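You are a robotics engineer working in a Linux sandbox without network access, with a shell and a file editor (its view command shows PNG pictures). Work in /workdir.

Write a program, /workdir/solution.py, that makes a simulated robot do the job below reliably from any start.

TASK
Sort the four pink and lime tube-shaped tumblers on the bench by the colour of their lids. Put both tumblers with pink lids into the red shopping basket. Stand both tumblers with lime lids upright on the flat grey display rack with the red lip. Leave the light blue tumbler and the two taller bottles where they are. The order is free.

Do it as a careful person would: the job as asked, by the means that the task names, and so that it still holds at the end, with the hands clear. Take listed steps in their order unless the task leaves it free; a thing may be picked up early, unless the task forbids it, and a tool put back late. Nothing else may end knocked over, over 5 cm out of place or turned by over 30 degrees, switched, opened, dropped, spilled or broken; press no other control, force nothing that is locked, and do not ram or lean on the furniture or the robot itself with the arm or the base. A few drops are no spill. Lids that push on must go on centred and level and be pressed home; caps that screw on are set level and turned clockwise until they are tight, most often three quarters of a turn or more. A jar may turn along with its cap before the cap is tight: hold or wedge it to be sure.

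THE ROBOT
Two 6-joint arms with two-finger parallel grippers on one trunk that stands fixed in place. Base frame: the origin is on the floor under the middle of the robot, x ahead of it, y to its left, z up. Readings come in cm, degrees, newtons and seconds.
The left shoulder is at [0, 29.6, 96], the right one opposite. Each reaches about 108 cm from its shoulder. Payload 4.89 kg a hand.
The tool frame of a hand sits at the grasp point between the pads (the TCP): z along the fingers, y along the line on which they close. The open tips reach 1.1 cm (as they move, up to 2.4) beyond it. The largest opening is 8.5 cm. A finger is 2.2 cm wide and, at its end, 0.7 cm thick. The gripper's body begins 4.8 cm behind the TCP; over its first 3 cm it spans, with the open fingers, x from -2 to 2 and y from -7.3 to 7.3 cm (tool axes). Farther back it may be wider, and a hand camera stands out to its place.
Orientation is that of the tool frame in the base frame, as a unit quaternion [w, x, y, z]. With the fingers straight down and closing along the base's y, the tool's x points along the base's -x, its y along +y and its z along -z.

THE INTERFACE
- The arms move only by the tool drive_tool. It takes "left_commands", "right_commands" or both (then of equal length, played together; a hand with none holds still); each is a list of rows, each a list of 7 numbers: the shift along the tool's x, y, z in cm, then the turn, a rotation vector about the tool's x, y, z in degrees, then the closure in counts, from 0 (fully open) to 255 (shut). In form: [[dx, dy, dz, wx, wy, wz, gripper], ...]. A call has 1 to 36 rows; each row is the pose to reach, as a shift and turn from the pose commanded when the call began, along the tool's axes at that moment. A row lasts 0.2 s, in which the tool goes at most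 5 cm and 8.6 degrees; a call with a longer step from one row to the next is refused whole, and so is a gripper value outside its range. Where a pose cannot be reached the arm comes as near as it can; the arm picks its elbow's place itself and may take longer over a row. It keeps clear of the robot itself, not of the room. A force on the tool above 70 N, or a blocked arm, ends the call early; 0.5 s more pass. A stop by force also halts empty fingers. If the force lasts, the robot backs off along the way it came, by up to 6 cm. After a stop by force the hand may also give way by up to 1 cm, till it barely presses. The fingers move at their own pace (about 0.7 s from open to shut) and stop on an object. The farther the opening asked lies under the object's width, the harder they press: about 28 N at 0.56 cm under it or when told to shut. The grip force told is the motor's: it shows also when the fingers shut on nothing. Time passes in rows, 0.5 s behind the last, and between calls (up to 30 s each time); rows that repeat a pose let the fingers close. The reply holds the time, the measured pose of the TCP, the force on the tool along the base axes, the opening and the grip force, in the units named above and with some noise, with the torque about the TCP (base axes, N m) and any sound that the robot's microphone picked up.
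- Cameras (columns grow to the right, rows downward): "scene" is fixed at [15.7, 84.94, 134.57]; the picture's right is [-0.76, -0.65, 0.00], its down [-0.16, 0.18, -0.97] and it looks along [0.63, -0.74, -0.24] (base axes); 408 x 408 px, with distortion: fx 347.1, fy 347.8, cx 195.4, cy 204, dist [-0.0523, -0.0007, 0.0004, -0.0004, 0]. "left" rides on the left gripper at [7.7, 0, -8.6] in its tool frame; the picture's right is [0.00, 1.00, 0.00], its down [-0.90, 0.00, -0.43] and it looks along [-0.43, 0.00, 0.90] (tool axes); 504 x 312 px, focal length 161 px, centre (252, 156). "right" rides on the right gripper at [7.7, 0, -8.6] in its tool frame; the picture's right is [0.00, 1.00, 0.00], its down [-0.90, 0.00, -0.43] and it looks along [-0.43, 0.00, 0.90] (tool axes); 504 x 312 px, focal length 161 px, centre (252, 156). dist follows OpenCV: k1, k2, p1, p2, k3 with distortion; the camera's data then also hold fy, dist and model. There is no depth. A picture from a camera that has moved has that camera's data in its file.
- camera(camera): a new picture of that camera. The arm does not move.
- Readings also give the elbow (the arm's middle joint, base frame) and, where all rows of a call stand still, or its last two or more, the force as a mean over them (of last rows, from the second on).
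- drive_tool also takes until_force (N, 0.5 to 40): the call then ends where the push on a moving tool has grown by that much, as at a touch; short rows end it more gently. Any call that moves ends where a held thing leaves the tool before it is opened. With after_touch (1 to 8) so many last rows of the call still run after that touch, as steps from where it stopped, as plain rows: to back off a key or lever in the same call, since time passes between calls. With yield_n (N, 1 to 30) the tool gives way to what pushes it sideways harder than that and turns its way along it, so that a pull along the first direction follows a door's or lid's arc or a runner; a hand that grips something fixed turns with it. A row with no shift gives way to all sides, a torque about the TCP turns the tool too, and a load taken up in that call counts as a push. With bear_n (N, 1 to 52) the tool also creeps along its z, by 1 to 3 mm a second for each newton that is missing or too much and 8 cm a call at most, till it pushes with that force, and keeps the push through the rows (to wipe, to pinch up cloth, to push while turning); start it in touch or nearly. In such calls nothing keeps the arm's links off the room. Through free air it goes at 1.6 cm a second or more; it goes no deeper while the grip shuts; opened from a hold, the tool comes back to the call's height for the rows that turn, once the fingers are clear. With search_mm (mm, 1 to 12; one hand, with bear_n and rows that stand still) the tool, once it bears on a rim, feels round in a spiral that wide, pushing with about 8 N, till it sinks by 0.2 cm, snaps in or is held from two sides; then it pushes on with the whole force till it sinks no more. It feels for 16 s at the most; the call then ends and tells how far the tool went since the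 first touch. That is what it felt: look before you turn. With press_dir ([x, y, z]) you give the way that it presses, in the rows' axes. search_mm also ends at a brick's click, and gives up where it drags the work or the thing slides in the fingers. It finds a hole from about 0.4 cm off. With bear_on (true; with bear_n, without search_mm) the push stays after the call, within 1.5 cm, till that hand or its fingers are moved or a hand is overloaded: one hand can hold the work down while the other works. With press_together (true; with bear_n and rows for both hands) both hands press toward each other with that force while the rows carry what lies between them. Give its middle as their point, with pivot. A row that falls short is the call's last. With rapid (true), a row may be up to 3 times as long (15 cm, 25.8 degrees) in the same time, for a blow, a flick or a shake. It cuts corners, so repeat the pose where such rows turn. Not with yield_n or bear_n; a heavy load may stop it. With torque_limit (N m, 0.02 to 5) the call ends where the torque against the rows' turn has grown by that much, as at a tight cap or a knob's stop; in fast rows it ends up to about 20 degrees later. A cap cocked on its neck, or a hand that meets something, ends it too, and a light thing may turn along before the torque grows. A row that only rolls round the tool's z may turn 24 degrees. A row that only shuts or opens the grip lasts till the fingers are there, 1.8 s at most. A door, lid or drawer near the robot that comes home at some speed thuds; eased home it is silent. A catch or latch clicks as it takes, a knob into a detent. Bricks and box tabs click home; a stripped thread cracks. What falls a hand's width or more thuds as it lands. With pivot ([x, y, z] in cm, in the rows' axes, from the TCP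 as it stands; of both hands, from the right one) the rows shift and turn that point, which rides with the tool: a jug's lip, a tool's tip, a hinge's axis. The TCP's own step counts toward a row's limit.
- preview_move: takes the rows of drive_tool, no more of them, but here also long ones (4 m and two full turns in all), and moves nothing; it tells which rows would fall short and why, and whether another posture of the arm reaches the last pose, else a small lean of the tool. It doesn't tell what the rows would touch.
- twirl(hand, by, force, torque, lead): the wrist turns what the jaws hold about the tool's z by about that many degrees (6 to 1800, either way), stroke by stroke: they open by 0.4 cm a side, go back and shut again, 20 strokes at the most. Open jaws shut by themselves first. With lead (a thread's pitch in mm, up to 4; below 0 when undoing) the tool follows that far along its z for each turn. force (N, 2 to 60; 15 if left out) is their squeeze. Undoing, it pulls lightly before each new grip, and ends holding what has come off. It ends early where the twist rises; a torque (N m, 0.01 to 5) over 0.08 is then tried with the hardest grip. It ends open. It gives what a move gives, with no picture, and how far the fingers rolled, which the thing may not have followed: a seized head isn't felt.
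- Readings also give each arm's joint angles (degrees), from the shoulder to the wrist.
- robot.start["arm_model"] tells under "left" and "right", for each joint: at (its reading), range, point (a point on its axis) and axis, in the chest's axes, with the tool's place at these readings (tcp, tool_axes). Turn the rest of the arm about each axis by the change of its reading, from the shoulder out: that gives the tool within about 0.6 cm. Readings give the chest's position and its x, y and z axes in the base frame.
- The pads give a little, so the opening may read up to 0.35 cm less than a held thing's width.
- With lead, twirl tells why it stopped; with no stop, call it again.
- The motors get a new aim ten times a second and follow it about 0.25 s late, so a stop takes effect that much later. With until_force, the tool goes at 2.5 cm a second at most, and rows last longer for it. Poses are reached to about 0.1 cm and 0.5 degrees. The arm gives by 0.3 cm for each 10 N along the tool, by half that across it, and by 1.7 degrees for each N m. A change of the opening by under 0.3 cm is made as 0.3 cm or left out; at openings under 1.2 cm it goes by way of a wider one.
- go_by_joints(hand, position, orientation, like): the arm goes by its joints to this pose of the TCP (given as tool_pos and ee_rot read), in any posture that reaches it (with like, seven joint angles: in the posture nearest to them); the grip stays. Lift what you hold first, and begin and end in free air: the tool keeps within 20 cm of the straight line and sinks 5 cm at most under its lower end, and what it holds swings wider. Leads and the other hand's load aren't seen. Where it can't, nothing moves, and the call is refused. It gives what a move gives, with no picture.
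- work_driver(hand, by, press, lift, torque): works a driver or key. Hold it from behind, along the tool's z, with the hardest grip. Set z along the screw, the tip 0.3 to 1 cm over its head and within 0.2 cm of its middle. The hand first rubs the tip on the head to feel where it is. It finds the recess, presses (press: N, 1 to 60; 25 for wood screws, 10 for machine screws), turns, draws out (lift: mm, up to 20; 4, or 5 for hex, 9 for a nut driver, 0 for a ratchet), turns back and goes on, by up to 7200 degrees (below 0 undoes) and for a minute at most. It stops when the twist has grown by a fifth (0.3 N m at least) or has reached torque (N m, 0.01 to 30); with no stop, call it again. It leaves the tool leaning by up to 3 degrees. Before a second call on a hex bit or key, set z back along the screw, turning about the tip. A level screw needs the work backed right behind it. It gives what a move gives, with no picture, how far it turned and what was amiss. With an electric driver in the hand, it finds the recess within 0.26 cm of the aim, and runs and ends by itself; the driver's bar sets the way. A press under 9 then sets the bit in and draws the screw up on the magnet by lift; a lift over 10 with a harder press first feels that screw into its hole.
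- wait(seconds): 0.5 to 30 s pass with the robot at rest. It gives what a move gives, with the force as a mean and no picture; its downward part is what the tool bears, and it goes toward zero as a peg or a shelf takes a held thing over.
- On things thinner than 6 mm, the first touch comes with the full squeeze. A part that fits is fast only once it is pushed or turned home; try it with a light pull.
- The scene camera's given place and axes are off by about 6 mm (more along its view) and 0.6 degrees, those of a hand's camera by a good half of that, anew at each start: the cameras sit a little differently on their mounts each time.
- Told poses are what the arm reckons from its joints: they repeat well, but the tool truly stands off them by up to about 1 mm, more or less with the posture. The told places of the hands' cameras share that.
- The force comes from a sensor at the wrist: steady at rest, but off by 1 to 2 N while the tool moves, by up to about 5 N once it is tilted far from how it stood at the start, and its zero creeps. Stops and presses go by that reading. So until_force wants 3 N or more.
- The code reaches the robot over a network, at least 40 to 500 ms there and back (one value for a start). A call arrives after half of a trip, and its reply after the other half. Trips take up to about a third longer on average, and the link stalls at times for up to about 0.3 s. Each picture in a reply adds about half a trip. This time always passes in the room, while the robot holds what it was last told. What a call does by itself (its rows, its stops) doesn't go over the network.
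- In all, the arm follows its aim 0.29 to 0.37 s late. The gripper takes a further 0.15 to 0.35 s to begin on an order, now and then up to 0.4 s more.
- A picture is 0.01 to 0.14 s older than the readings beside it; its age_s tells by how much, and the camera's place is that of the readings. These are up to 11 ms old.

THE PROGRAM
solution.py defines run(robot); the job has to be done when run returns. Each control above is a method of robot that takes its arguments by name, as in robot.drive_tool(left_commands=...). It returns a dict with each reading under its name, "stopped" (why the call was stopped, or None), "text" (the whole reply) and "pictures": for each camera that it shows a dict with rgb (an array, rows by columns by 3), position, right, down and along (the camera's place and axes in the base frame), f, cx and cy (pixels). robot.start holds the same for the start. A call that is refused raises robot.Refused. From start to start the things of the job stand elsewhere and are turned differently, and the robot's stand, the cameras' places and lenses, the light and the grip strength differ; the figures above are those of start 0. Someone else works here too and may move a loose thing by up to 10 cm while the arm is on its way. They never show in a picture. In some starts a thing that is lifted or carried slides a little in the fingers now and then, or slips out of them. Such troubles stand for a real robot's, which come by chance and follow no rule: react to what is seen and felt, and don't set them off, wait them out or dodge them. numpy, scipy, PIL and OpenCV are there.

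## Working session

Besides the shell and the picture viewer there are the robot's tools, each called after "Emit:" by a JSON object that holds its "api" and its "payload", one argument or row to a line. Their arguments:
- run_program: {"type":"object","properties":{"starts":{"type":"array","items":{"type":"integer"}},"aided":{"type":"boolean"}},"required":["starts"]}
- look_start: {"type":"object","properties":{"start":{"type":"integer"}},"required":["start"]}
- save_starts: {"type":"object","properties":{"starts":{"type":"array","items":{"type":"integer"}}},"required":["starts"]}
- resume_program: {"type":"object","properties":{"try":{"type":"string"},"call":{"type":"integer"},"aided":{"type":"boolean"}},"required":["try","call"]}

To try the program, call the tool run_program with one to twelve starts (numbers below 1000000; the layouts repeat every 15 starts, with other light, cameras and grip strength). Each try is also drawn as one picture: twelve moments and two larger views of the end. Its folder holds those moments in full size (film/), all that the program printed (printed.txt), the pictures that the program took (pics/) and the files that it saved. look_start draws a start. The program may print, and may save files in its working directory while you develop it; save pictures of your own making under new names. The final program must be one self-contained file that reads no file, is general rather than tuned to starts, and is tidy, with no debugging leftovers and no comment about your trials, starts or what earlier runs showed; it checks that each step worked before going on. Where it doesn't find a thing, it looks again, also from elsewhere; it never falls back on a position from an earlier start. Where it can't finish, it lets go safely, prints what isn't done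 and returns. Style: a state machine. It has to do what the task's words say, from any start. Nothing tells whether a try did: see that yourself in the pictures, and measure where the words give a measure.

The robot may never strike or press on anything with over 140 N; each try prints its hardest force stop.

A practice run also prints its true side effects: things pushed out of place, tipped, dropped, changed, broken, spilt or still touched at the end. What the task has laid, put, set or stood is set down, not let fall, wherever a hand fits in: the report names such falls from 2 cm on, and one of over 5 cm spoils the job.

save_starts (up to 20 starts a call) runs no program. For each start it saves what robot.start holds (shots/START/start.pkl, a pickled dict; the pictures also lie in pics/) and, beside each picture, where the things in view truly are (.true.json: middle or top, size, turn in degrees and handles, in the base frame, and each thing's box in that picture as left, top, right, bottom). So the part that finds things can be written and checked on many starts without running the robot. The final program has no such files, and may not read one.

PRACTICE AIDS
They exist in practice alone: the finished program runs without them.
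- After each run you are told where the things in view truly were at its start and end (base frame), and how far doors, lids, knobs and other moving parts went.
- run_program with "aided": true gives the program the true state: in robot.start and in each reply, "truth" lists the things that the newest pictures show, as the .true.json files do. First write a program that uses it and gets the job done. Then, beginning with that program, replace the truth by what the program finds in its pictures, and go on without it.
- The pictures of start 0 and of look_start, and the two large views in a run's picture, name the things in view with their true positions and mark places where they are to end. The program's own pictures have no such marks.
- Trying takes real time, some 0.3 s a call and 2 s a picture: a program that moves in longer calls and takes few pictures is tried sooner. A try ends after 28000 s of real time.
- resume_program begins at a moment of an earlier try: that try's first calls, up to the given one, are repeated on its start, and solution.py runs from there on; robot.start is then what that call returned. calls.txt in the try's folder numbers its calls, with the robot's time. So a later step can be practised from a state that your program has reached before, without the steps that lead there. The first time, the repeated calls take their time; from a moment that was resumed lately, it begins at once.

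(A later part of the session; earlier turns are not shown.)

Emit:
{"api": "run_program", "payload": {
  "starts": [155,156,157,1003,2013,3000,4006,5012,6004,7013,8004,9012]
}}

```text
start 155: the program ran to its end; ended at 154 s after 89 calls; force stops 0; side effects: none; picture: runs/016_start155/film.png
truly, at the start (base frame, cm): travel tumbler middle [72.1, -1.6, 89.7], turned -27.0 degrees; shopping basket middle [85.4, -43.0, 91.5], turned -89.0 degrees; travel tumbler middle [90.3, -10.2, 89.7], turned -95.0 degrees; lime travel tumbler middle [65.0, 22.9, 89.7], turned 35.0 degrees; counter display stand middle [102.0, 23.0, 83.6], turned -90.0 degrees; lime travel tumbler middle [70.3, 7.8, 89.7], turned -128.0 degrees; tumbler lid middle [65.0, 22.9, 98.5], turned 35.0 degrees; tumbler lid middle [70.3, 7.8, 98.5], turned -128.0 degrees; tumbler lid middle [72.1, -1.6, 98.5], turned -27.0 degrees
truly, at the end (base frame, cm): travel tumbler middle [84.8, -35.2, 90.1], turned 28.0 degrees; shopping basket middle [85.4, -43.0, 91.5], turned -89.0 degrees; travel tumbler middle [85.1, -48.3, 90.1], turned -90.0 degrees; lime travel tumbler middle [97.3, 11.6, 91.9], turned 34.0 degrees; counter display stand middle [102.0, 23.0, 83.6], turned -90.0 degrees; lime travel tumbler middle [104.8, 24.6, 91.9], turned -113.0 degrees; shopping basket left handle middle [85.3, -26.8, 103.4], turned to 90.0 degrees (shut 90.0, open -12.0); tumbler lid middle [84.8, -35.2, 98.9], turned 28.0 degrees
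truly, parts that move: shopping basket left handle turns from 90 (shut) to -12 (open) degrees: 90 at the start, 90 to 90 on the way, 90 at the end; print key slides from 0 (shut) to 2 (open) mm: -0 at the start, -0 to -0 on the way, -0 at the end; shopping basket right handle turns from 90 (shut) to -12 (open) degrees: 90 at the start, 90 to 90 on the way, 90 at the end
Done: 2 of 2 tumblers with pink lids seen in the basket.
Done: 2 of 2 tumblers with lime lids seen upright on the rack.

start 156: the program ran to its end; ended at 230 s after 111 calls; force stops 0; side effects: none; picture: runs/016_start156/film.png
truly, at the start (base frame, cm): travel tumbler middle [73.1, 1.1, 89.7], turned -13.0 degrees; shopping basket middle [92.0, -26.0, 91.5], turned 90.0 degrees; travel tumbler middle [95.4, 0.9, 89.7], turned 169.0 degrees; lime travel tumbler middle [80.9, 30.3, 89.7], turned 178.0 degrees; counter display stand middle [102.0, 28.0, 83.6], turned -90.0 degrees; lime travel tumbler middle [75.4, 15.7, 89.7], turned 170.0 degrees; tumbler lid middle [75.4, 15.7, 98.5], turned 170.0 degrees; tumbler lid middle [80.9, 30.3, 98.5], turned 178.0 degrees; tumbler lid middle [73.1, 1.1, 98.5], turned -13.0 degrees
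truly, at the end (base frame, cm): travel tumbler middle [91.2, -18.1, 90.1], turned 61.0 degrees; shopping basket middle [92.0, -26.0, 91.5], turned 90.0 degrees; travel tumbler middle [91.5, -31.4, 90.1], turned -157.0 degrees; lime travel tumbler middle [105.4, 28.2, 91.9], turned 173.0 degrees; counter display stand middle [102.0, 28.0, 83.6], turned -90.0 degrees; lime travel tumbler middle [98.1, 17.1, 91.9], turned 171.0 degrees; shopping basket left handle middle [91.9, -42.2, 103.4], turned to 90.0 degrees (shut 90.0, open -12.0); shopping basket right handle middle [91.9, -9.8, 103.4], turned to 90.0 degrees (shut 90.0, open -12.0); tumbler lid middle [91.5, -31.4, 98.9], turned -157.0 degrees; tumbler lid middle [91.2, -18.1, 98.9], turned 61.0 degrees
truly, parts that move: shopping basket left handle turns from 90 (shut) to -12 (open) degrees: 90 at the start, 90 to 90 on the way, 90 at the end; shopping basket right handle turns from 90 (shut) to -12 (open) degrees: 90 at the start, 90 to 90 on the way, 90 at the end; print key slides from 0 (shut) to 2 (open) mm: -0 at the start, -0 to -0 on the way, -0 at the end
Done: 2 of 2 tumblers with pink lids seen in the basket.
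Done: 2 of 2 tumblers with lime lids seen upright on the rack.

start 157: the program ran to its end; ended at 199 s after 97 calls; force stops 0; side effects: none; picture: runs/016_start157/film.png
truly, at the start (base frame, cm): travel tumbler middle [83.2, -2.5, 89.7], turned -25.0 degrees; shopping basket middle [90.5, -27.1, 91.5], turned -180.0 degrees; travel tumbler middle [94.3, -4.8, 89.7], turned 8.0 degrees; lime travel tumbler middle [69.3, 22.3, 89.7], turned -112.0 degrees; counter display stand middle [107.0, 23.0, 83.6], turned -90.0 degrees; lime travel tumbler middle [86.8, 9.5, 89.7], turned 117.0 degrees; tumbler lid middle [69.3, 22.3, 98.5], turned -112.0 degrees
truly, at the end (base frame, cm): travel tumbler middle [98.7, -26.9, 90.1], turned 50.0 degrees; shopping basket middle [90.5, -27.1, 91.5], turned -180.0 degrees; travel tumbler middle [84.4, -27.7, 90.1], turned 56.0 degrees; lime travel tumbler middle [107.8, 28.7, 91.9], turned -108.0 degrees; counter display stand middle [107.0, 23.0, 83.6], turned -90.0 degrees; lime travel tumbler middle [102.0, 12.1, 91.9], turned 113.0 degrees; shopping basket right handle middle [74.3, -27.2, 103.4], turned to 90.0 degrees (shut 90.0, open -12.0); tumbler lid middle [84.4, -27.7, 98.9], turned 56.0 degrees
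truly, parts that move: shopping basket right handle turns from 90 (shut) to -12 (open) degrees: 90 at the start, 90 to 90 on the way, 90 at the end; print key slides from 0 (shut) to 2 (open) mm: -0 at the start, -0 to -0 on the way, -0 at the end; label roll lid turns from 0 (shut) to 105 (open) degrees: -0 at the start, -0 to -0 on the way, -0 at the end; shopping basket left handle turns from 90 (shut) to -12 (open) degrees: 90 at the start, 90 to 90 on the way, 90 at the end
The tumbler slid in the fingers.
The tumbler slid in the fingers.
Done: 2 of 2 tumblers with pink lids seen in the basket.
Done: 2 of 2 tumblers with lime lids seen upright on the rack.

start 1003: the program ran to its end; ended at 193 s after 112 calls; force stops 0; side effects: none; picture: runs/016_start1003/film.png
truly, at the start (base frame, cm): travel tumbler middle [85.0, 0.7, 89.7], turned -171.0 degrees; shopping basket middle [92.0, -31.0, 91.5], turned 90.0 degrees; travel tumbler middle [90.0, -7.0, 89.7], turned 0.0 degrees; lime travel tumbler middle [82.5, 33.4, 89.7], turned -53.0 degrees; counter display stand middle [104.1, 17.5, 83.6], turned -88.0 degrees; lime travel tumbler middle [84.0, 12.3, 89.7], turned -28.0 degrees
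truly, at the end (base frame, cm): travel tumbler middle [92.0, -23.2, 90.1], turned -90.0 degrees; shopping basket middle [92.0, -31.0, 91.5], turned 90.0 degrees; travel tumbler middle [95.0, -38.3, 90.1], turned 25.0 degrees; lime travel tumbler middle [101.1, 6.8, 91.9], turned -68.0 degrees; counter display stand middle [104.1, 17.5, 83.6], turned -88.0 degrees; lime travel tumbler middle [100.8, 23.8, 91.9], turned -20.0 degrees; shopping basket right handle middle [91.9, -14.8, 103.4], turned to 90.0 degrees (shut 90.0, open -12.0); tumbler lid middle [92.0, -23.2, 98.9], turned -90.0 degrees
truly, parts that move: shopping basket right handle turns from 90 (shut) to -12 (open) degrees: 90 at the start, 90 to 90 on the way, 90 at the end; print key slides from 0 (shut) to 2 (open) mm: -0 at the start, -0 to -0 on the way, -0 at the end; power key slides from 0 (shut) to 2 (open) mm: -0 at the start, -0 to -0 on the way, -0 at the end; shopping basket left handle turns from 90 (shut) to -12 (open) degrees: 90 at the start, 90 to 90 on the way, 90 at the end
Done: 2 of 2 tumblers with pink lids seen in the basket.
Done: 2 of 2 tumblers with lime lids seen upright on the rack.

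start 2013: the program ran to its end; ended at 229 s after 127 calls; force stops 0; side effects: none; picture: runs/016_start2013/film.png
truly, at the start (base frame, cm): travel tumbler middle [71.5, -22.2, 89.7], turned 24.0 degrees; shopping basket middle [92.0, -31.0, 91.5], turned 90.0 degrees; travel tumbler middle [90.0, -7.0, 89.7], turned 0.0 degrees; lime travel tumbler middle [78.0, 18.1, 89.7], turned -77.0 degrees; counter display stand middle [99.8, 28.5, 83.6], turned -81.0 degrees; lime travel tumbler middle [64.5, -4.2, 89.7], turned -161.0 degrees; tumbler lid middle [64.5, -4.2, 98.5], turned -161.0 degrees
truly, at the end (base frame, cm): travel tumbler middle [92.1, -23.7, 90.1], turned 79.0 degrees; shopping basket middle [92.0, -31.0, 91.5], turned 90.0 degrees; travel tumbler middle [95.2, -38.8, 90.1], turned 11.0 degrees; lime travel tumbler middle [94.8, 38.4, 91.9], turned -61.0 degrees; counter display stand middle [99.8, 28.5, 83.6], turned -81.0 degrees; lime travel tumbler middle [98.0, 17.5, 91.9], turned -144.0 degrees; shopping basket right handle middle [91.9, -14.8, 103.4], turned to 90.0 degrees (shut 90.0, open -12.0); tumbler lid middle [92.1, -23.7, 98.9], turned 79.0 degrees
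truly, parts that move: shopping basket right handle turns from 90 (shut) to -12 (open) degrees: 90 at the start, 90 to 90 on the way, 90 at the end; print key slides from 0 (shut) to 2 (open) mm: -0 at the start, -0 to -0 on the way, -0 at the end; power key slides from 0 (shut) to 2 (open) mm: -0 at the start, -0 to -0 on the way, -0 at the end; label roll lid turns from 0 (shut) to 105 (open) degrees: -0 at the start, -0 to -0 on the way, -0 at the end; shopping basket left handle turns from 90 (shut) to -12 (open) degrees: 90 at the start, 90 to 90 on the way, 90 at the end
The tumbler slid in the fingers.
The hold has become too short; taking a new one.
Done: 2 of 2 tumblers with pink lids seen in the basket.
Done: 2 of 2 tumblers with lime lids seen upright on the rack.

start 3000: the program ran to its end; ended at 208 s after 111 calls; force stops 0; side effects: none; picture: runs/016_start3000/film.png
truly, at the start (base frame, cm): travel tumbler middle [78.1, -3.7, 89.7], turned 134.0 degrees; shopping basket middle [92.0, -31.0, 91.5], turned 90.0 degrees; travel tumbler middle [98.4, -2.5, 89.7], turned -98.0 degrees; lime travel tumbler middle [71.1, 13.8, 89.7], turned -5.0 degrees; counter display stand middle [102.0, 23.0, 83.6], turned -90.0 degrees; lime travel tumbler middle [65.9, 0.5, 89.7], turned -80.0 degrees; tumbler lid middle [65.9, 0.5, 98.5], turned -80.0 degrees; tumbler lid middle [71.1, 13.8, 98.5], turned -5.0 degrees
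truly, at the end (base frame, cm): travel tumbler middle [91.7, -23.4, 90.1], turned -129.0 degrees; shopping basket middle [92.0, -31.0, 91.5], turned 90.0 degrees; travel tumbler middle [95.0, -39.0, 90.1], turned -134.0 degrees; lime travel tumbler middle [106.0, 25.1, 91.9], turned 5.0 degrees; counter display stand middle [102.0, 23.0, 83.6], turned -90.0 degrees; lime travel tumbler middle [98.6, 12.3, 91.9], turned -69.0 degrees; shopping basket right handle middle [91.9, -14.8, 103.4], turned to 90.0 degrees (shut 90.0, open -12.0); tumbler lid middle [91.7, -23.4, 98.9], turned -129.0 degrees
truly, parts that move: shopping basket right handle turns from 90 (shut) to -12 (open) degrees: 90 at the start, 90 to 90 on the way, 90 at the end; label roll lid turns from 0 (shut) to 105 (open) degrees: -0 at the start, -0 to -0 on the way, -0 at the end; shopping basket left handle turns from 90 (shut) to -12 (open) degrees: 90 at the start, 90 to 90 on the way, 90 at the end
Done: 2 of 2 tumblers with pink lids seen in the basket.
Done: 2 of 2 tumblers with lime lids seen upright on the rack.

start 4006: the program ran to its end; ended at 193 s after 109 calls; force stops 0; side effects: none; picture: runs/016_start4006/film.png
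truly, at the start (base frame, cm): travel tumbler middle [70.1, -3.8, 89.7], turned 161.0 degrees; shopping basket middle [92.0, -26.0, 91.5], turned 90.0 degrees; travel tumbler middle [91.5, 2.9, 89.7], turned 162.0 degrees; lime travel tumbler middle [77.5, 21.8, 89.7], turned -11.0 degrees; counter display stand middle [101.8, 33.7, 83.6], turned 100.0 degrees; lime travel tumbler middle [79.4, 5.2, 89.7], turned -86.0 degrees
truly, at the end (base frame, cm): travel tumbler middle [91.6, -18.4, 90.1], turned -163.0 degrees; shopping basket middle [92.0, -26.0, 91.5], turned 90.0 degrees; travel tumbler middle [91.9, -31.5, 90.1], turned 155.0 degrees; lime travel tumbler middle [99.1, 23.9, 91.9], turned -9.0 degrees; counter display stand middle [101.8, 33.7, 83.6], turned 100.0 degrees; lime travel tumbler middle [95.8, 41.2, 91.9], turned -62.0 degrees; shopping basket left handle middle [91.9, -42.2, 103.4], turned to 90.0 degrees (shut 90.0, open -12.0); shopping basket right handle middle [91.9, -9.8, 103.4], turned to 90.0 degrees (shut 90.0, open -12.0); tumbler lid middle [91.9, -31.5, 98.9], turned 155.0 degrees; tumbler lid middle [91.6, -18.4, 98.9], turned -163.0 degrees
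truly, parts that move: shopping basket left handle turns from 90 (shut) to -12 (open) degrees: 90 at the start, 90 to 90 on the way, 90 at the end; shopping basket right handle turns from 90 (shut) to -12 (open) degrees: 90 at the start, 90 to 90 on the way, 90 at the end; print key slides from 0 (shut) to 2 (open) mm: -0 at the start, -0 to -0 on the way, -0 at the end; power key slides from 0 (shut) to 2 (open) mm: -0 at the start, -0 to -0 on the way, -0 at the end; label roll lid turns from 0 (shut) to 105 (open) degrees: -0 at the start, -0 to -0 on the way, -0 at the end
Done: 2 of 2 tumblers with pink lids seen in the basket.
Done: 2 of 2 tumblers with lime lids seen upright on the rack.

start 5012: the program ran to its end; ended at 194 s after 91 calls; force stops 0; side effects: none; picture: runs/016_start5012/film.png
truly, at the start (base frame, cm): travel tumbler middle [65.8, -8.1, 89.7], turned 72.0 degrees; shopping basket middle [92.0, -36.0, 91.5], turned 90.0 degrees; travel tumbler middle [86.1, -5.1, 89.7], turned -89.0 degrees; lime travel tumbler middle [67.0, 19.7, 89.7], turned 48.0 degrees; counter display stand middle [99.8, 20.9, 83.6], turned -89.0 degrees; lime travel tumbler middle [79.5, 7.9, 89.7], turned 84.0 degrees
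truly, at the end (base frame, cm): travel tumbler middle [92.3, -28.7, 90.1], turned 106.0 degrees; shopping basket middle [92.0, -36.0, 91.5], turned 90.0 degrees; travel tumbler middle [93.5, -40.9, 90.1], turned -35.0 degrees; lime travel tumbler middle [97.2, 10.0, 91.9], turned 43.0 degrees; counter display stand middle [99.8, 20.9, 83.6], turned -89.0 degrees; lime travel tumbler middle [101.7, 23.1, 91.9], turned 99.0 degrees; shopping basket right handle middle [91.9, -19.8, 103.4], turned to 90.0 degrees (shut 90.0, open -12.0); tumbler lid middle [92.3, -28.7, 98.9], turned 106.0 degrees
truly, parts that move: shopping basket right handle turns from 90 (shut) to -12 (open) degrees: 90 at the start, 90 to 90 on the way, 90 at the end; print key slides from 0 (shut) to 2 (open) mm: -0 at the start, -0 to -0 on the way, -0 at the end; label roll lid turns from 0 (shut) to 105 (open) degrees: -0 at the start, -0 to -0 on the way, -0 at the end; shopping basket left handle turns from 90 (shut) to -12 (open) degrees: 90 at the start, 90 to 90 on the way, 90 at the end
Done: 2 of 2 tumblers with pink lids seen in the basket.
Done: 2 of 2 tumblers with lime lids seen upright on the rack.

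start 6004: the program ran to its end; ended at 172 s after 92 calls; force stops 0; side effects: none; picture: runs/016_start6004/film.png
truly, at the start (base frame, cm): travel tumbler middle [66.0, -10.1, 89.7], turned 70.0 degrees; shopping basket middle [92.0, -36.0, 91.5], turned 90.0 degrees; travel tumbler middle [85.6, -7.7, 89.7], turned 138.0 degrees; lime travel tumbler middle [83.4, 18.6, 89.7], turned -15.0 degrees; counter display stand middle [102.0, 18.0, 83.6], turned -90.0 degrees; lime travel tumbler middle [74.1, 5.3, 89.7], turned -52.0 degrees; tumbler lid middle [74.1, 5.3, 98.5], turned -52.0 degrees; tumbler lid middle [83.4, 18.6, 98.5], turned -15.0 degrees; tumbler lid middle [66.0, -10.1, 98.5], turned 70.0 degrees
truly, at the end (base frame, cm): travel tumbler middle [91.7, -28.4, 90.1], turned 106.0 degrees; shopping basket middle [92.0, -36.0, 91.5], turned 90.0 degrees; travel tumbler middle [91.9, -41.4, 90.1], turned -147.0 degrees; lime travel tumbler middle [105.7, 23.9, 91.9], turned -11.0 degrees; counter display stand middle [102.0, 18.0, 83.6], turned -90.0 degrees; lime travel tumbler middle [97.6, 7.0, 91.9], turned -47.0 degrees; shopping basket right handle middle [91.9, -19.8, 103.4], turned to 90.0 degrees (shut 90.0, open -12.0); tumbler lid middle [91.7, -28.4, 98.9], turned 106.0 degrees
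truly, parts that move: shopping basket right handle turns from 90 (shut) to -12 (open) degrees: 90 at the start, 90 to 90 on the way, 90 at the end; print key slides from 0 (shut) to 2 (open) mm: -0 at the start, -0 to -0 on the way, -0 at the end; label roll lid turns from 0 (shut) to 105 (open) degrees: -0 at the start, -0 to -0 on the way, -0 at the end; shopping basket left handle turns from 90 (shut) to -12 (open) degrees: 90 at the start, 90 to 90 on the way, 90 at the end
Done: 2 of 2 tumblers with pink lids seen in the basket.
Done: 2 of 2 tumblers with lime lids seen upright on the rack.

start 7013: the program ran to its end; ended at 197 s after 109 calls; force stops 0; side effects: none; picture: runs/016_start7013/film.png
truly, at the start (base frame, cm): travel tumbler middle [70.0, 3.5, 89.7], turned 162.0 degrees; shopping basket middle [92.0, -26.0, 91.5], turned 90.0 degrees; travel tumbler middle [92.0, 1.7, 89.7], turned -96.0 degrees; lime travel tumbler middle [71.4, 19.2, 89.7], turned 161.0 degrees; counter display stand middle [102.0, 28.0, 83.6], turned -90.0 degrees; lime travel tumbler middle [79.7, 9.5, 89.7], turned -51.0 degrees; tumbler lid middle [70.0, 3.5, 98.5], turned 162.0 degrees
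truly, at the end (base frame, cm): travel tumbler middle [91.3, -18.3, 90.1], turned -171.0 degrees; shopping basket middle [92.0, -26.0, 91.5], turned 90.0 degrees; travel tumbler middle [91.5, -31.5, 90.1], turned -73.0 degrees; lime travel tumbler middle [98.1, 16.6, 91.9], turned 154.0 degrees; counter display stand middle [102.0, 28.0, 83.6], turned -90.0 degrees; lime travel tumbler middle [97.8, 29.3, 91.9], turned -3.0 degrees; shopping basket left handle middle [91.9, -42.2, 103.4], turned to 90.0 degrees (shut 90.0, open -12.0); shopping basket right handle middle [91.9, -9.8, 103.4], turned to 90.0 degrees (shut 90.0, open -12.0); tumbler lid middle [91.5, -31.5, 98.9], turned -73.0 degrees; tumbler lid middle [91.3, -18.3, 98.9], turned -171.0 degrees
truly, parts that move: shopping basket left handle turns from 90 (shut) to -12 (open) degrees: 90 at the start, 90 to 90 on the way, 90 at the end; shopping basket right handle turns from 90 (shut) to -12 (open) degrees: 90 at the start, 90 to 90 on the way, 90 at the end; print key slides from 0 (shut) to 2 (open) mm: -0 at the start, -0 to -0 on the way, -0 at the end
The tumbler slid in the fingers.
The tumbler slid in the fingers.
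Done: 2 of 2 tumblers with pink lids seen in the basket.
Done: 2 of 2 tumblers with lime lids seen upright on the rack.

start 8004: the program ran to its end; ended at 165 s after 91 calls; force stops 0; side effects: none; picture: runs/016_start8004/film.png
truly, at the start (base frame, cm): travel tumbler middle [71.2, -7.3, 89.7], turned 142.0 degrees; shopping basket middle [97.0, -31.0, 91.5], turned 90.0 degrees; travel tumbler middle [90.9, -2.2, 89.7], turned -16.0 degrees; lime travel tumbler middle [80.9, 30.8, 89.7], turned 30.0 degrees; counter display stand middle [107.0, 23.0, 83.6], turned -90.0 degrees; lime travel tumbler middle [74.4, 17.4, 89.7], turned -7.0 degrees; tumbler lid middle [74.4, 17.4, 98.5], turned -7.0 degrees
truly, at the end (base frame, cm): travel tumbler middle [96.5, -23.1, 90.1], turned -172.0 degrees; shopping basket middle [97.0, -31.0, 91.5], turned 90.0 degrees; travel tumbler middle [97.0, -36.1, 90.1], turned 54.0 degrees; lime travel tumbler middle [107.8, 25.1, 91.9], turned 25.0 degrees; counter display stand middle [107.0, 23.0, 83.6], turned -90.0 degrees; lime travel tumbler middle [102.8, 12.1, 91.9], turned -11.0 degrees
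truly, parts that move: shopping basket right handle turns from 90 (shut) to -12 (open) degrees: 90 at the start, 90 to 90 on the way, 90 at the end; print key slides from 0 (shut) to 2 (open) mm: -0 at the start, -0 to -0 on the way, -0 at the end; shopping basket left handle turns from 90 (shut) to -12 (open) degrees: 90 at the start, 90 to 90 on the way, 90 at the end
Done: 2 of 2 tumblers with pink lids seen in the basket.
Done: 2 of 2 tumblers with lime lids seen upright on the rack.

start 9012: the program ran to its end; ended at 249 s after 111 calls; force stops 0; side effects: none; picture: runs/016_start9012/film.png
truly, at the start (base frame, cm): travel tumbler middle [84.1, 3.4, 89.7], turned -2.0 degrees; shopping basket middle [92.0, -26.0, 91.5], turned 90.0 degrees; travel tumbler middle [101.0, 2.3, 89.7], turned 63.0 degrees; lime travel tumbler middle [76.5, 34.6, 89.7], turned 177.0 degrees; counter display stand middle [102.0, 28.0, 83.6], turned -90.0 degrees; lime travel tumbler middle [79.2, 15.3, 89.7], turned -92.0 degrees; tumbler lid middle [79.2, 15.3, 98.5], turned -92.0 degrees; tumbler lid middle [76.5, 34.6, 98.5], turned 177.0 degrees
truly, at the end (base frame, cm): travel tumbler middle [91.9, -18.1, 90.1], turned 63.0 degrees; shopping basket middle [92.0, -26.0, 91.5], turned 90.0 degrees; travel tumbler middle [92.0, -31.3, 90.1], turned 75.0 degrees; lime travel tumbler middle [105.9, 33.9, 91.9], turned 171.0 degrees; counter display stand middle [102.0, 28.0, 83.6], turned -90.0 degrees; lime travel tumbler middle [98.1, 23.6, 91.9], turned -82.0 degrees; shopping basket left handle middle [91.9, -42.2, 103.4], turned to 90.0 degrees (shut 90.0, open -12.0); shopping basket right handle middle [91.9, -9.8, 103.4], turned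 to 90.0 degrees (shut 90.0, open -12.0); tumbler lid middle [92.0, -31.3, 98.9], turned 75.0 degrees; tumbler lid middle [91.9, -18.1, 98.9], turned 63.0 degrees
truly, parts that move: shopping basket right handle turns from 90 (shut) to -12 (open) degrees: 90 at the start, 90 to 90 on the way, 90 at the end; shopping basket left handle turns from 90 (shut) to -12 (open) degrees: 90 at the start, 90 to 90 on the way, 90 at the end; print key slides from 0 (shut) to 2 (open) mm: -0 at the start, -0 to -0 on the way, -0 at the end; label roll lid turns from 0 (shut) to 105 (open) degrees: -0 at the start, -0 to -0 on the way, -0 at the end
Done: 2 of 2 tumblers with pink lids seen in the basket.
Done: 2 of 2 tumblers with lime lids seen upright on the rack.
```

```bash
cd /workdir; cp solution.py v4_clean.py; for d in runs/016*; do echo "== $d: $(grep -c '^Done' $d/printed.txt) done lines"; grep -v '^Done' $d/printed.txt | uniq -c | cut -c1-140; done
```

```text
== runs/016_start1003: 2 done lines
== runs/016_start155: 2 done lines
== runs/016_start156: 2 done lines
== runs/016_start157: 2 done lines
      2 The tumbler slid in the fingers.
== runs/016_start2013: 2 done lines
      1 The tumbler slid in the fingers.
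      1 The hold has become too short; taking a new one.
== runs/016_start3000: 2 done lines
== runs/016_start4006: 2 done lines
== runs/016_start5012: 2 done lines
== runs/016_start6004: 2 done lines
== runs/016_start7013: 2 done lines
      2 The tumbler slid in the fingers.
== runs/016_start8004: 2 done lines
== runs/016_start9012: 2 done lines
```

View /workdir/runs/016_start2013/film.png

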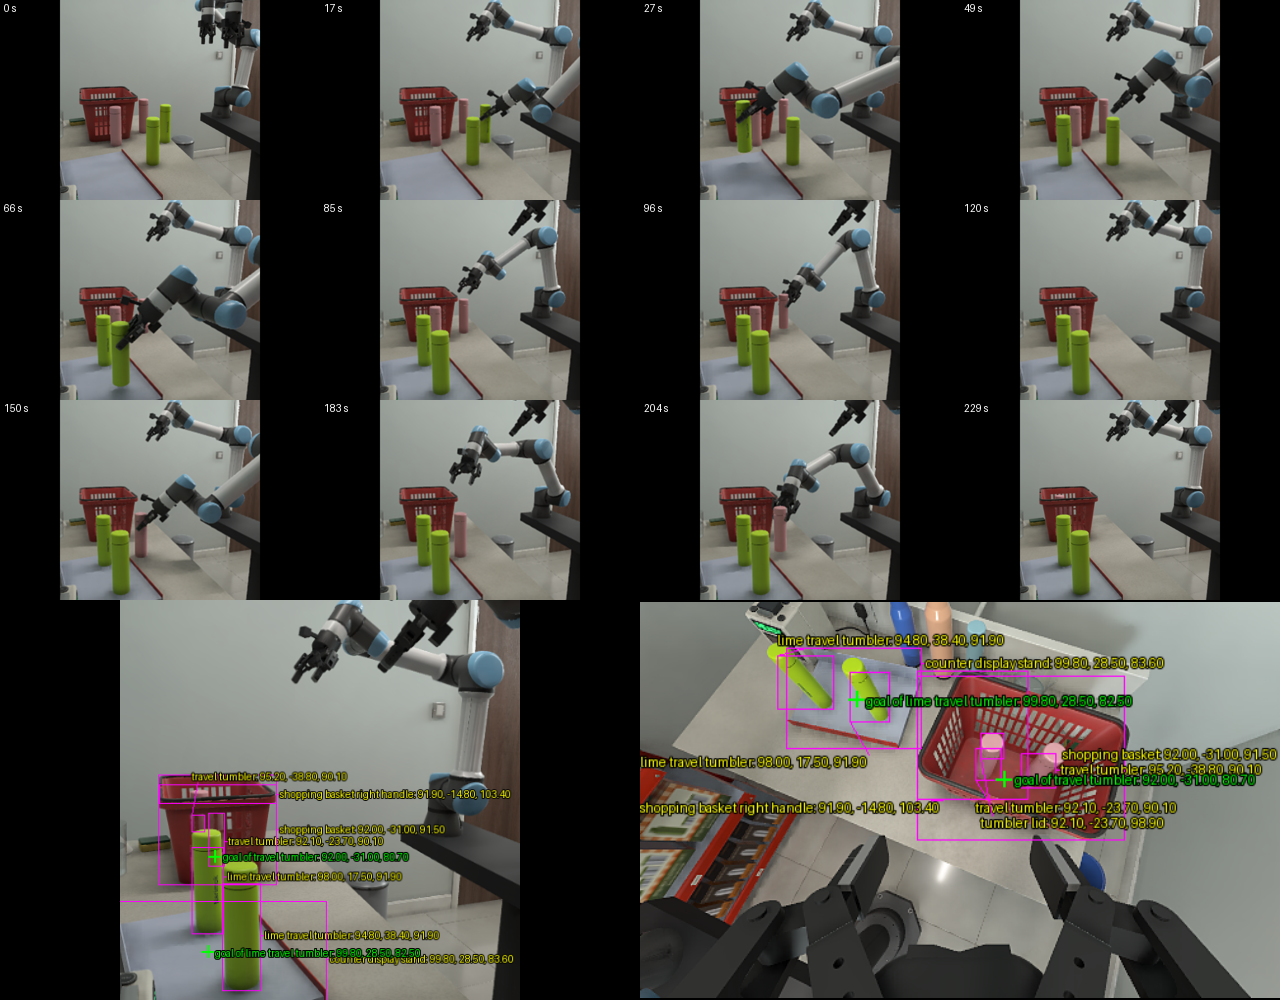

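Emit:
{"api": "run_program", "payload": {
  "starts": [15010,30011,45014,60007,75013,90003,105000,120012,135010,150011,165005,180014]
}}

```text
start 15010: the program ran to its end; ended at 267 s after 130 calls; force stops 0; side effects: none; picture: runs/017_start15010/film.png
truly, at the start (base frame, cm): travel tumbler middle [72.3, -0.7, 89.7], turned 147.0 degrees; shopping basket middle [97.0, -26.0, 91.5], turned 90.0 degrees; travel tumbler middle [90.8, 1.1, 89.7], turned 14.0 degrees; lime travel tumbler middle [72.4, 33.7, 89.7], turned -97.0 degrees; counter display stand middle [107.0, 28.0, 83.6], turned -90.0 degrees; lime travel tumbler middle [74.6, 12.7, 89.7], turned 131.0 degrees
truly, at the end (base frame, cm): travel tumbler middle [97.2, -18.4, 90.1], turned -172.0 degrees; shopping basket middle [97.0, -26.0, 91.5], turned 90.0 degrees; travel tumbler middle [97.2, -31.9, 90.1], turned 40.0 degrees; lime travel tumbler middle [107.5, 33.8, 91.9], turned -97.0 degrees; counter display stand middle [107.0, 28.0, 83.6], turned -90.0 degrees; lime travel tumbler middle [103.2, 16.9, 91.9], turned 122.0 degrees
truly, parts that move: label roll lid turns from 0 (shut) to 105 (open) degrees: -0 at the start, -0 to -0 on the way, -0 at the end; print key slides from 0 (shut) to 2 (open) mm: -0 at the start, -0 to -0 on the way, -0 at the end; shopping basket right handle turns from 90 (shut) to -12 (open) degrees: 90 at the start, 90 to 90 on the way, 90 at the end; shopping basket left handle turns from 90 (shut) to -12 (open) degrees: 90 at the start, 90 to 90 on the way, 90 at the end
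The tumbler slid in the fingers.
The tumbler slid in the fingers.
The hold has become too short; taking a new one.
Done: 2 of 2 tumblers with pink lids seen in the basket.
Done: 2 of 2 tumblers with lime lids seen upright on the rack.

start 30011: the program ran to its end; ended at 187 s after 109 calls; force stops 0; side effects: none; picture: runs/017_start30011/film.png
truly, at the start (base frame, cm): travel tumbler middle [79.2, 0.9, 89.7], turned 81.0 degrees; shopping basket middle [92.0, -31.0, 91.5], turned 90.0 degrees; travel tumbler middle [99.9, -4.2, 89.7], turned -159.0 degrees; lime travel tumbler middle [80.7, 28.6, 89.7], turned 99.0 degrees; counter display stand middle [102.0, 23.0, 83.6], turned -90.0 degrees; lime travel tumbler middle [71.8, 11.7, 89.7], turned -93.0 degrees
truly, at the end (base frame, cm): travel tumbler middle [92.0, -23.4, 90.1], turned 126.0 degrees; shopping basket middle [92.0, -31.0, 91.5], turned 90.0 degrees; travel tumbler middle [95.5, -38.9, 90.1], turned -171.0 degrees; lime travel tumbler middle [105.6, 24.8, 91.9], turned 99.0 degrees; counter display stand middle [102.0, 23.0, 83.6], turned -90.0 degrees; lime travel tumbler middle [98.2, 12.1, 91.9], turned -93.0 degrees; shopping basket right handle middle [91.9, -14.8, 103.4], turned to 90.0 degrees (shut 90.0, open -12.0); tumbler lid middle [92.0, -23.4, 98.9], turned 126.0 degrees
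truly, parts that move: shopping basket right handle turns from 90 (shut) to -12 (open) degrees: 90 at the start, 90 to 90 on the way, 90 at the end; print key slides from 0 (shut) to 2 (open) mm: -0 at the start, -0 to -0 on the way, -0 at the end; shopping basket left handle turns from 90 (shut) to -12 (open) degrees: 90 at the start, 90 to 90 on the way, 90 at the end
Done: 2 of 2 tumblers with pink lids seen in the basket.
Done: 2 of 2 tumblers with lime lids seen upright on the rack.

start 45014: the program ran to its end; ended at 228 s after 107 calls; force stops 0; side effects: none; picture: runs/017_start45014/film.png
truly, at the start (base frame, cm): travel tumbler middle [66.8, -8.7, 89.7], turned 29.0 degrees; shopping basket middle [92.0, -36.0, 91.5], turned 90.0 degrees; travel tumbler middle [85.1, -7.5, 89.7], turned 22.0 degrees; lime travel tumbler middle [80.4, 29.7, 89.7], turned -177.0 degrees; counter display stand middle [102.0, 18.0, 83.6], turned -90.0 degrees; lime travel tumbler middle [80.7, 6.3, 89.7], turned 74.0 degrees; tumbler lid middle [66.8, -8.7, 98.5], turned 29.0 degrees
truly, at the end (base frame, cm): travel tumbler middle [92.1, -28.6, 90.1], turned 65.0 degrees; shopping basket middle [92.0, -36.0, 91.5], turned 90.0 degrees; travel tumbler middle [92.2, -41.5, 90.1], turned 93.0 degrees; lime travel tumbler middle [98.2, 7.1, 91.9], turned -173.0 degrees; counter display stand middle [102.0, 18.0, 83.6], turned -90.0 degrees; lime travel tumbler middle [105.7, 24.3, 91.9], turned 114.0 degrees; shopping basket right handle middle [91.9, -19.8, 103.4], turned to 90.0 degrees (shut 90.0, open -12.0); tumbler lid middle [92.1, -28.6, 98.9], turned 65.0 degrees
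truly, parts that move: shopping basket right handle turns from 90 (shut) to -12 (open) degrees: 90 at the start, 90 to 90 on the way, 90 at the end; print key slides from 0 (shut) to 2 (open) mm: -0 at the start, -0 to -0 on the way, -0 at the end; power key slides from 0 (shut) to 2 (open) mm: -0 at the start, -0 to -0 on the way, -0 at the end; label roll lid turns from 0 (shut) to 105 (open) degrees: -0 at the start, -0 to -0 on the way, -0 at the end; shopping basket left handle turns from 90 (shut) to -12 (open) degrees: 90 at the start, 90 to 90 on the way, 90 at the end
The open hand met something; looking again.
The open hand met something; looking again.
Done: 2 of 2 tumblers with pink lids seen in the basket.
Done: 2 of 2 tumblers with lime lids seen upright on the rack.

start 60007: the program ran to its end; ended at 210 s after 93 calls; force stops 0; side effects: none; picture: runs/017_start60007/film.png
truly, at the start (base frame, cm): travel tumbler middle [83.2, -2.5, 89.7], turned -25.0 degrees; shopping basket middle [90.5, -27.1, 91.5], turned -180.0 degrees; travel tumbler middle [94.3, -4.8, 89.7], turned 8.0 degrees; lime travel tumbler middle [69.3, 22.3, 89.7], turned -112.0 degrees; counter display stand middle [107.0, 23.0, 83.6], turned -90.0 degrees; lime travel tumbler middle [86.8, 9.5, 89.7], turned 117.0 degrees; tumbler lid middle [69.3, 22.3, 98.5], turned -112.0 degrees
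truly, at the end (base frame, cm): travel tumbler middle [98.9, -27.3, 90.1], turned 50.0 degrees; shopping basket middle [90.5, -27.1, 91.5], turned -180.0 degrees; travel tumbler middle [85.6, -27.0, 90.1], turned 67.0 degrees; lime travel tumbler middle [106.0, 29.4, 91.9], turned -107.0 degrees; counter display stand middle [107.0, 23.0, 83.6], turned -90.0 degrees; lime travel tumbler middle [103.5, 12.3, 91.9], turned 116.0 degrees; shopping basket right handle middle [74.3, -27.2, 103.4], turned to 90.0 degrees (shut 90.0, open -12.0); tumbler lid middle [85.6, -27.0, 98.9], turned 67.0 degrees
truly, parts that move: shopping basket right handle turns from 90 (shut) to -12 (open) degrees: 90 at the start, 90 to 90 on the way, 90 at the end; print key slides from 0 (shut) to 2 (open) mm: -0 at the start, -0 to -0 on the way, -0 at the end; label roll lid turns from 0 (shut) to 105 (open) degrees: -0 at the start, -0 to -0 on the way, -0 at the end; shopping basket left handle turns from 90 (shut) to -12 (open) degrees: 90 at the start, 90 to 90 on the way, 90 at the end
Done: 2 of 2 tumblers with pink lids seen in the basket.
Done: 2 of 2 tumblers with lime lids seen upright on the rack.

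start 75013: the program ran to its end; ended at 246 s after 133 calls; force stops 0; side effects: none; picture: runs/017_start75013/film.png
truly, at the start (base frame, cm): travel tumbler middle [85.0, 0.7, 89.7], turned -171.0 degrees; shopping basket middle [92.0, -31.0, 91.5], turned 90.0 degrees; travel tumbler middle [90.0, -7.0, 89.7], turned 0.0 degrees; lime travel tumbler middle [82.5, 33.4, 89.7], turned -53.0 degrees; counter display stand middle [104.1, 17.5, 83.6], turned -88.0 degrees; lime travel tumbler middle [84.0, 12.3, 89.7], turned -28.0 degrees
truly, at the end (base frame, cm): travel tumbler middle [92.1, -23.8, 90.1], turned -87.0 degrees; shopping basket middle [92.0, -31.0, 91.5], turned 90.0 degrees; travel tumbler middle [92.5, -34.5, 90.1], turned 55.0 degrees; lime travel tumbler middle [101.1, 6.7, 91.9], turned -66.0 degrees; counter display stand middle [104.1, 17.5, 83.6], turned -88.0 degrees; lime travel tumbler middle [105.6, 23.8, 91.9], turned -19.0 degrees; shopping basket right handle middle [91.9, -14.8, 103.4], turned to 90.0 degrees (shut 90.0, open -12.0); tumbler lid middle [92.1, -23.8, 98.9], turned -87.0 degrees; tumbler lid middle [92.5, -34.5, 98.9], turned 55.0 degrees
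truly, parts that move: shopping basket right handle turns from 90 (shut) to -12 (open) degrees: 90 at the start, 90 to 90 on the way, 90 at the end; print key slides from 0 (shut) to 2 (open) mm: -0 at the start, -0 to -0 on the way, -0 at the end; power key slides from 0 (shut) to 2 (open) mm: -0 at the start, -0 to -0 on the way, -0 at the end; shopping basket left handle turns from 90 (shut) to -12 (open) degrees: 90 at the start, 90 to 90 on the way, 90 at the end
The tumbler slid in the fingers.
The hold has become too short; taking a new one.
The tumbler slid in the fingers.
Done: 2 of 2 tumblers with pink lids seen in the basket.
Done: 2 of 2 tumblers with lime lids seen upright on the rack.

start 90003: the program ran to its end; ended at 201 s after 109 calls; force stops 0; side effects: none; picture: runs/017_start90003/film.png
truly, at the start (base frame, cm): travel tumbler middle [71.5, -22.2, 89.7], turned 24.0 degrees; shopping basket middle [92.0, -31.0, 91.5], turned 90.0 degrees; travel tumbler middle [90.0, -7.0, 89.7], turned 0.0 degrees; lime travel tumbler middle [78.0, 18.1, 89.7], turned -77.0 degrees; counter display stand middle [99.8, 28.5, 83.6], turned -81.0 degrees; lime travel tumbler middle [64.5, -4.2, 89.7], turned -161.0 degrees
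truly, at the end (base frame, cm): travel tumbler middle [92.5, -23.4, 90.1], turned 80.0 degrees; shopping basket middle [92.0, -31.0, 91.5], turned 90.0 degrees; travel tumbler middle [95.2, -38.9, 90.1], turned 11.0 degrees; lime travel tumbler middle [104.2, 28.8, 91.9], turned -70.0 degrees; counter display stand middle [99.8, 28.5, 83.6], turned -81.0 degrees; lime travel tumbler middle [98.6, 17.1, 91.9], turned -145.0 degrees; shopping basket right handle middle [91.9, -14.8, 103.4], turned to 90.0 degrees (shut 90.0, open -12.0); tumbler lid middle [92.5, -23.4, 98.9], turned 80.0 degrees
truly, parts that move: shopping basket right handle turns from 90 (shut) to -12 (open) degrees: 90 at the start, 90 to 90 on the way, 90 at the end; print key slides from 0 (shut) to 2 (open) mm: -0 at the start, -0 to -0 on the way, -0 at the end; label roll lid turns from 0 (shut) to 105 (open) degrees: -0 at the start, -0 to -0 on the way, -0 at the end; shopping basket left handle turns from 90 (shut) to -12 (open) degrees: 90 at the start, 90 to 90 on the way, 90 at the end
Done: 2 of 2 tumblers with pink lids seen in the basket.
Done: 2 of 2 tumblers with lime lids seen upright on the rack.

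start 105000: the program ran to its end; ended at 201 s after 111 calls; force stops 0; side effects: none; picture: runs/017_start105000/film.png
truly, at the start (base frame, cm): travel tumbler middle [78.1, -3.7, 89.7], turned 134.0 degrees; shopping basket middle [92.0, -31.0, 91.5], turned 90.0 degrees; travel tumbler middle [98.4, -2.5, 89.7], turned -98.0 degrees; lime travel tumbler middle [71.1, 13.8, 89.7], turned -5.0 degrees; counter display stand middle [102.0, 23.0, 83.6], turned -90.0 degrees; lime travel tumbler middle [65.9, 0.5, 89.7], turned -80.0 degrees; tumbler lid middle [65.9, 0.5, 98.5], turned -80.0 degrees
truly, at the end (base frame, cm): travel tumbler middle [91.5, -24.8, 90.1], turned -172.0 degrees; shopping basket middle [92.0, -31.0, 91.5], turned 90.0 degrees; travel tumbler middle [94.9, -39.4, 90.1], turned -132.0 degrees; lime travel tumbler middle [106.2, 24.4, 91.9], turned 5.0 degrees; counter display stand middle [102.0, 23.0, 83.6], turned -90.0 degrees; lime travel tumbler middle [98.8, 11.1, 91.9], turned -66.0 degrees; shopping basket right handle middle [91.9, -14.8, 103.4], turned to 90.0 degrees (shut 90.0, open -12.0); tumbler lid middle [91.5, -24.8, 98.9], turned -172.0 degrees
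truly, parts that move: shopping basket right handle turns from 90 (shut) to -12 (open) degrees: 90 at the start, 90 to 90 on the way, 90 at the end; print key slides from 0 (shut) to 2 (open) mm: -0 at the start, -0 to -0 on the way, -0 at the end; shopping basket left handle turns from 90 (shut) to -12 (open) degrees: 90 at the start, 90 to 90 on the way, 90 at the end
The tumbler slid in the fingers.
Done: 2 of 2 tumblers with pink lids seen in the basket.
Done: 2 of 2 tumblers with lime lids seen upright on the rack.

start 120012: the program ran to its end; ended at 207 s after 111 calls; force stops 0; side effects: none; picture: runs/017_start120012/film.png
truly, at the start (base frame, cm): travel tumbler middle [84.1, 3.4, 89.7], turned -2.0 degrees; shopping basket middle [92.0, -26.0, 91.5], turned 90.0 degrees; travel tumbler middle [101.0, 2.3, 89.7], turned 63.0 degrees; lime travel tumbler middle [76.5, 34.6, 89.7], turned 177.0 degrees; counter display stand middle [102.0, 28.0, 83.6], turned -90.0 degrees; lime travel tumbler middle [79.2, 15.3, 89.7], turned -92.0 degrees
truly, at the end (base frame, cm): travel tumbler middle [91.9, -18.5, 90.1], turned 98.0 degrees; shopping basket middle [92.0, -26.0, 91.5], turned 90.0 degrees; travel tumbler middle [92.3, -31.5, 90.1], turned 75.0 degrees; lime travel tumbler middle [98.8, 38.6, 91.9], turned 170.0 degrees; counter display stand middle [102.0, 28.0, 83.6], turned -90.0 degrees; lime travel tumbler middle [105.7, 23.5, 91.9], turned -82.0 degrees; shopping basket right handle middle [91.9, -9.8, 103.4], turned to 90.0 degrees (shut 90.0, open -12.0); shopping basket left handle middle [91.9, -42.2, 103.4], turned to 90.0 degrees (shut 90.0, open -12.0); tumbler lid middle [92.3, -31.5, 98.9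], turned 75.0 degrees; tumbler lid middle [91.9, -18.5, 98.9], turned 98.0 degrees
truly, parts that move: shopping basket right handle turns from 90 (shut) to -12 (open) degrees: 90 at the start, 90 to 90 on the way, 90 at the end; shopping basket left handle turns from 90 (shut) to -12 (open) degrees: 90 at the start, 90 to 90 on the way, 90 at the end; print key slides from 0 (shut) to 2 (open) mm: -0 at the start, -0 to -0 on the way, -0 at the end; label roll lid turns from 0 (shut) to 105 (open) degrees: -0 at the start, -0 to -0 on the way, -0 at the end
Done: 2 of 2 tumblers with pink lids seen in the basket.
Done: 2 of 2 tumblers with lime lids seen upright on the rack.

start 135010: the program ran to its end; ended at 192 s after 112 calls; force stops 0; side effects: none; picture: runs/017_start135010/film.png
truly, at the start (base frame, cm): travel tumbler middle [72.3, -0.7, 89.7], turned 147.0 degrees; shopping basket middle [97.0, -26.0, 91.5], turned 90.0 degrees; travel tumbler middle [90.8, 1.1, 89.7], turned 14.0 degrees; lime travel tumbler middle [72.4, 33.7, 89.7], turned -97.0 degrees; counter display stand middle [107.0, 28.0, 83.6], turned -90.0 degrees; lime travel tumbler middle [74.6, 12.7, 89.7], turned 131.0 degrees; tumbler lid middle [72.3, -0.7, 98.5], turned 147.0 degrees
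truly, at the end (base frame, cm): travel tumbler middle [96.7, -17.9, 90.1], turned 178.0 degrees; shopping basket middle [97.0, -26.0, 91.5], turned 90.0 degrees; travel tumbler middle [96.7, -31.2, 90.1], turned 41.0 degrees; lime travel tumbler middle [107.8, 33.9, 91.9], turned -103.0 degrees; counter display stand middle [107.0, 28.0, 83.6], turned -90.0 degrees; lime travel tumbler middle [102.9, 16.6, 91.9], turned 130.0 degrees
truly, parts that move: print key slides from 0 (shut) to 2 (open) mm: -0 at the start, -0 to -0 on the way, -0 at the end; label roll lid turns from 0 (shut) to 105 (open) degrees: -0 at the start, -0 to -0 on the way, -0 at the end; shopping basket right handle turns from 90 (shut) to -12 (open) degrees: 90 at the start, 90 to 90 on the way, 90 at the end; shopping basket left handle turns from 90 (shut) to -12 (open) degrees: 90 at the start, 90 to 90 on the way, 90 at the end
The tumbler slid in the fingers.
Done: 2 of 2 tumblers with pink lids seen in the basket.
Done: 2 of 2 tumblers with lime lids seen upright on the rack.

start 150011: the program ran to its end; ended at 233 s after 111 calls; force stops 0; side effects: none; picture: runs/017_start150011/film.png
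truly, at the start (base frame, cm): travel tumbler middle [79.2, 0.9, 89.7], turned 81.0 degrees; shopping basket middle [92.0, -31.0, 91.5], turned 90.0 degrees; travel tumbler middle [99.9, -4.2, 89.7], turned -159.0 degrees; lime travel tumbler middle [80.7, 28.6, 89.7], turned 99.0 degrees; counter display stand middle [102.0, 23.0, 83.6], turned -90.0 degrees; lime travel tumbler middle [71.8, 11.7, 89.7], turned -93.0 degrees
truly, at the end (base frame, cm): travel tumbler middle [92.3, -23.1, 90.1], turned 155.0 degrees; shopping basket middle [92.0, -31.0, 91.5], turned 90.0 degrees; travel tumbler middle [95.0, -38.2, 90.1], turned -178.0 degrees; lime travel tumbler middle [106.0, 25.3, 91.9], turned 99.0 degrees; counter display stand middle [102.0, 23.0, 83.6], turned -90.0 degrees; lime travel tumbler middle [98.7, 12.5, 91.9], turned -93.0 degrees; shopping basket right handle middle [91.9, -14.8, 103.4], turned to 90.0 degrees (shut 90.0, open -12.0); tumbler lid middle [92.3, -23.1, 98.9], turned 155.0 degrees
truly, parts that move: shopping basket right handle turns from 90 (shut) to -12 (open) degrees: 90 at the start, 90 to 90 on the way, 90 at the end; print key slides from 0 (shut) to 2 (open) mm: -0 at the start, -0 to -0 on the way, -0 at the end; shopping basket left handle turns from 90 (shut) to -12 (open) degrees: 90 at the start, 90 to 90 on the way, 90 at the end
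Done: 2 of 2 tumblers with pink lids seen in the basket.
Done: 2 of 2 tumblers with lime lids seen upright on the rack.

start 165005: the program ran to its end; ended at 153 s after 89 calls; force stops 0; side effects: none; picture: runs/017_start165005/film.png
truly, at the start (base frame, cm): travel tumbler middle [72.1, -1.6, 89.7], turned -27.0 degrees; shopping basket middle [85.4, -43.0, 91.5], turned -89.0 degrees; travel tumbler middle [90.3, -10.2, 89.7], turned -95.0 degrees; lime travel tumbler middle [65.0, 22.9, 89.7], turned 35.0 degrees; counter display stand middle [102.0, 23.0, 83.6], turned -90.0 degrees; lime travel tumbler middle [70.3, 7.8, 89.7], turned -128.0 degrees; tumbler lid middle [65.0, 22.9, 98.5], turned 35.0 degrees
truly, at the end (base frame, cm): travel tumbler middle [85.1, -35.7, 90.1], turned 33.0 degrees; shopping basket middle [85.4, -43.0, 91.5], turned -89.0 degrees; travel tumbler middle [85.3, -48.8, 90.1], turned -95.0 degrees; lime travel tumbler middle [97.6, 12.1, 91.9], turned 25.0 degrees; counter display stand middle [102.0, 23.0, 83.6], turned -90.0 degrees; lime travel tumbler middle [105.0, 25.0, 91.9], turned -113.0 degrees; shopping basket left handle middle [85.3, -26.8, 103.4], turned to 90.0 degrees (shut 90.0, open -12.0); tumbler lid middle [85.1, -35.7, 98.9], turned 33.0 degrees
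truly, parts that move: shopping basket left handle turns from 90 (shut) to -12 (open) degrees: 90 at the start, 90 to 90 on the way, 90 at the end; print key slides from 0 (shut) to 2 (open) mm: -0 at the start, -0 to -0 on the way, -0 at the end; shopping basket right handle turns from 90 (shut) to -12 (open) degrees: 90 at the start, 90 to 90 on the way, 90 at the end
Done: 2 of 2 tumblers with pink lids seen in the basket.
Done: 2 of 2 tumblers with lime lids seen upright on the rack.

start 180014: the program ran to its end; ended at 170 s after 91 calls; force stops 0; side effects: none; picture: runs/017_start180014/film.png
truly, at the start (base frame, cm): travel tumbler middle [66.8, -8.7, 89.7], turned 29.0 degrees; shopping basket middle [92.0, -36.0, 91.5], turned 90.0 degrees; travel tumbler middle [85.1, -7.5, 89.7], turned 22.0 degrees; lime travel tumbler middle [80.4, 29.7, 89.7], turned -177.0 degrees; counter display stand middle [102.0, 18.0, 83.6], turned -90.0 degrees; lime travel tumbler middle [80.7, 6.3, 89.7], turned 74.0 degrees; tumbler lid middle [80.4, 29.7, 98.5], turned -177.0 degrees; tumbler lid middle [66.8, -8.7, 98.5], turned 29.0 degrees; tumbler lid middle [80.7, 6.3, 98.5], turned 74.0 degrees
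truly, at the end (base frame, cm): travel tumbler middle [91.7, -28.5, 90.1], turned 65.0 degrees; shopping basket middle [92.0, -36.0, 91.5], turned 90.0 degrees; travel tumbler middle [91.9, -41.4, 90.1], turned 97.0 degrees; lime travel tumbler middle [98.0, 7.2, 91.9], turned 168.0 degrees; counter display stand middle [102.0, 18.0, 83.6], turned -90.0 degrees; lime travel tumbler middle [105.8, 24.4, 91.9], turned 89.0 degrees; shopping basket right handle middle [91.9, -19.8, 103.4], turned to 90.0 degrees (shut 90.0, open -12.0); tumbler lid middle [91.7, -28.5, 98.9], turned 65.0 degrees
truly, parts that move: shopping basket right handle turns from 90 (shut) to -12 (open) degrees: 90 at the start, 90 to 90 on the way, 90 at the end; print key slides from 0 (shut) to 2 (open) mm: -0 at the start, -0 to -0 on the way, -0 at the end; power key slides from 0 (shut) to 2 (open) mm: -0 at the start, -0 to -0 on the way, -0 at the end; label roll lid turns from 0 (shut) to 105 (open) degrees: -0 at the start, -0 to -0 on the way, -0 at the end; shopping basket left handle turns from 90 (shut) to -12 (open) degrees: 90 at the start, 90 to 90 on the way, 90 at the end
Done: 2 of 2 tumblers with pink lids seen in the basket.
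Done: 2 of 2 tumblers with lime lids seen upright on the rack.
```

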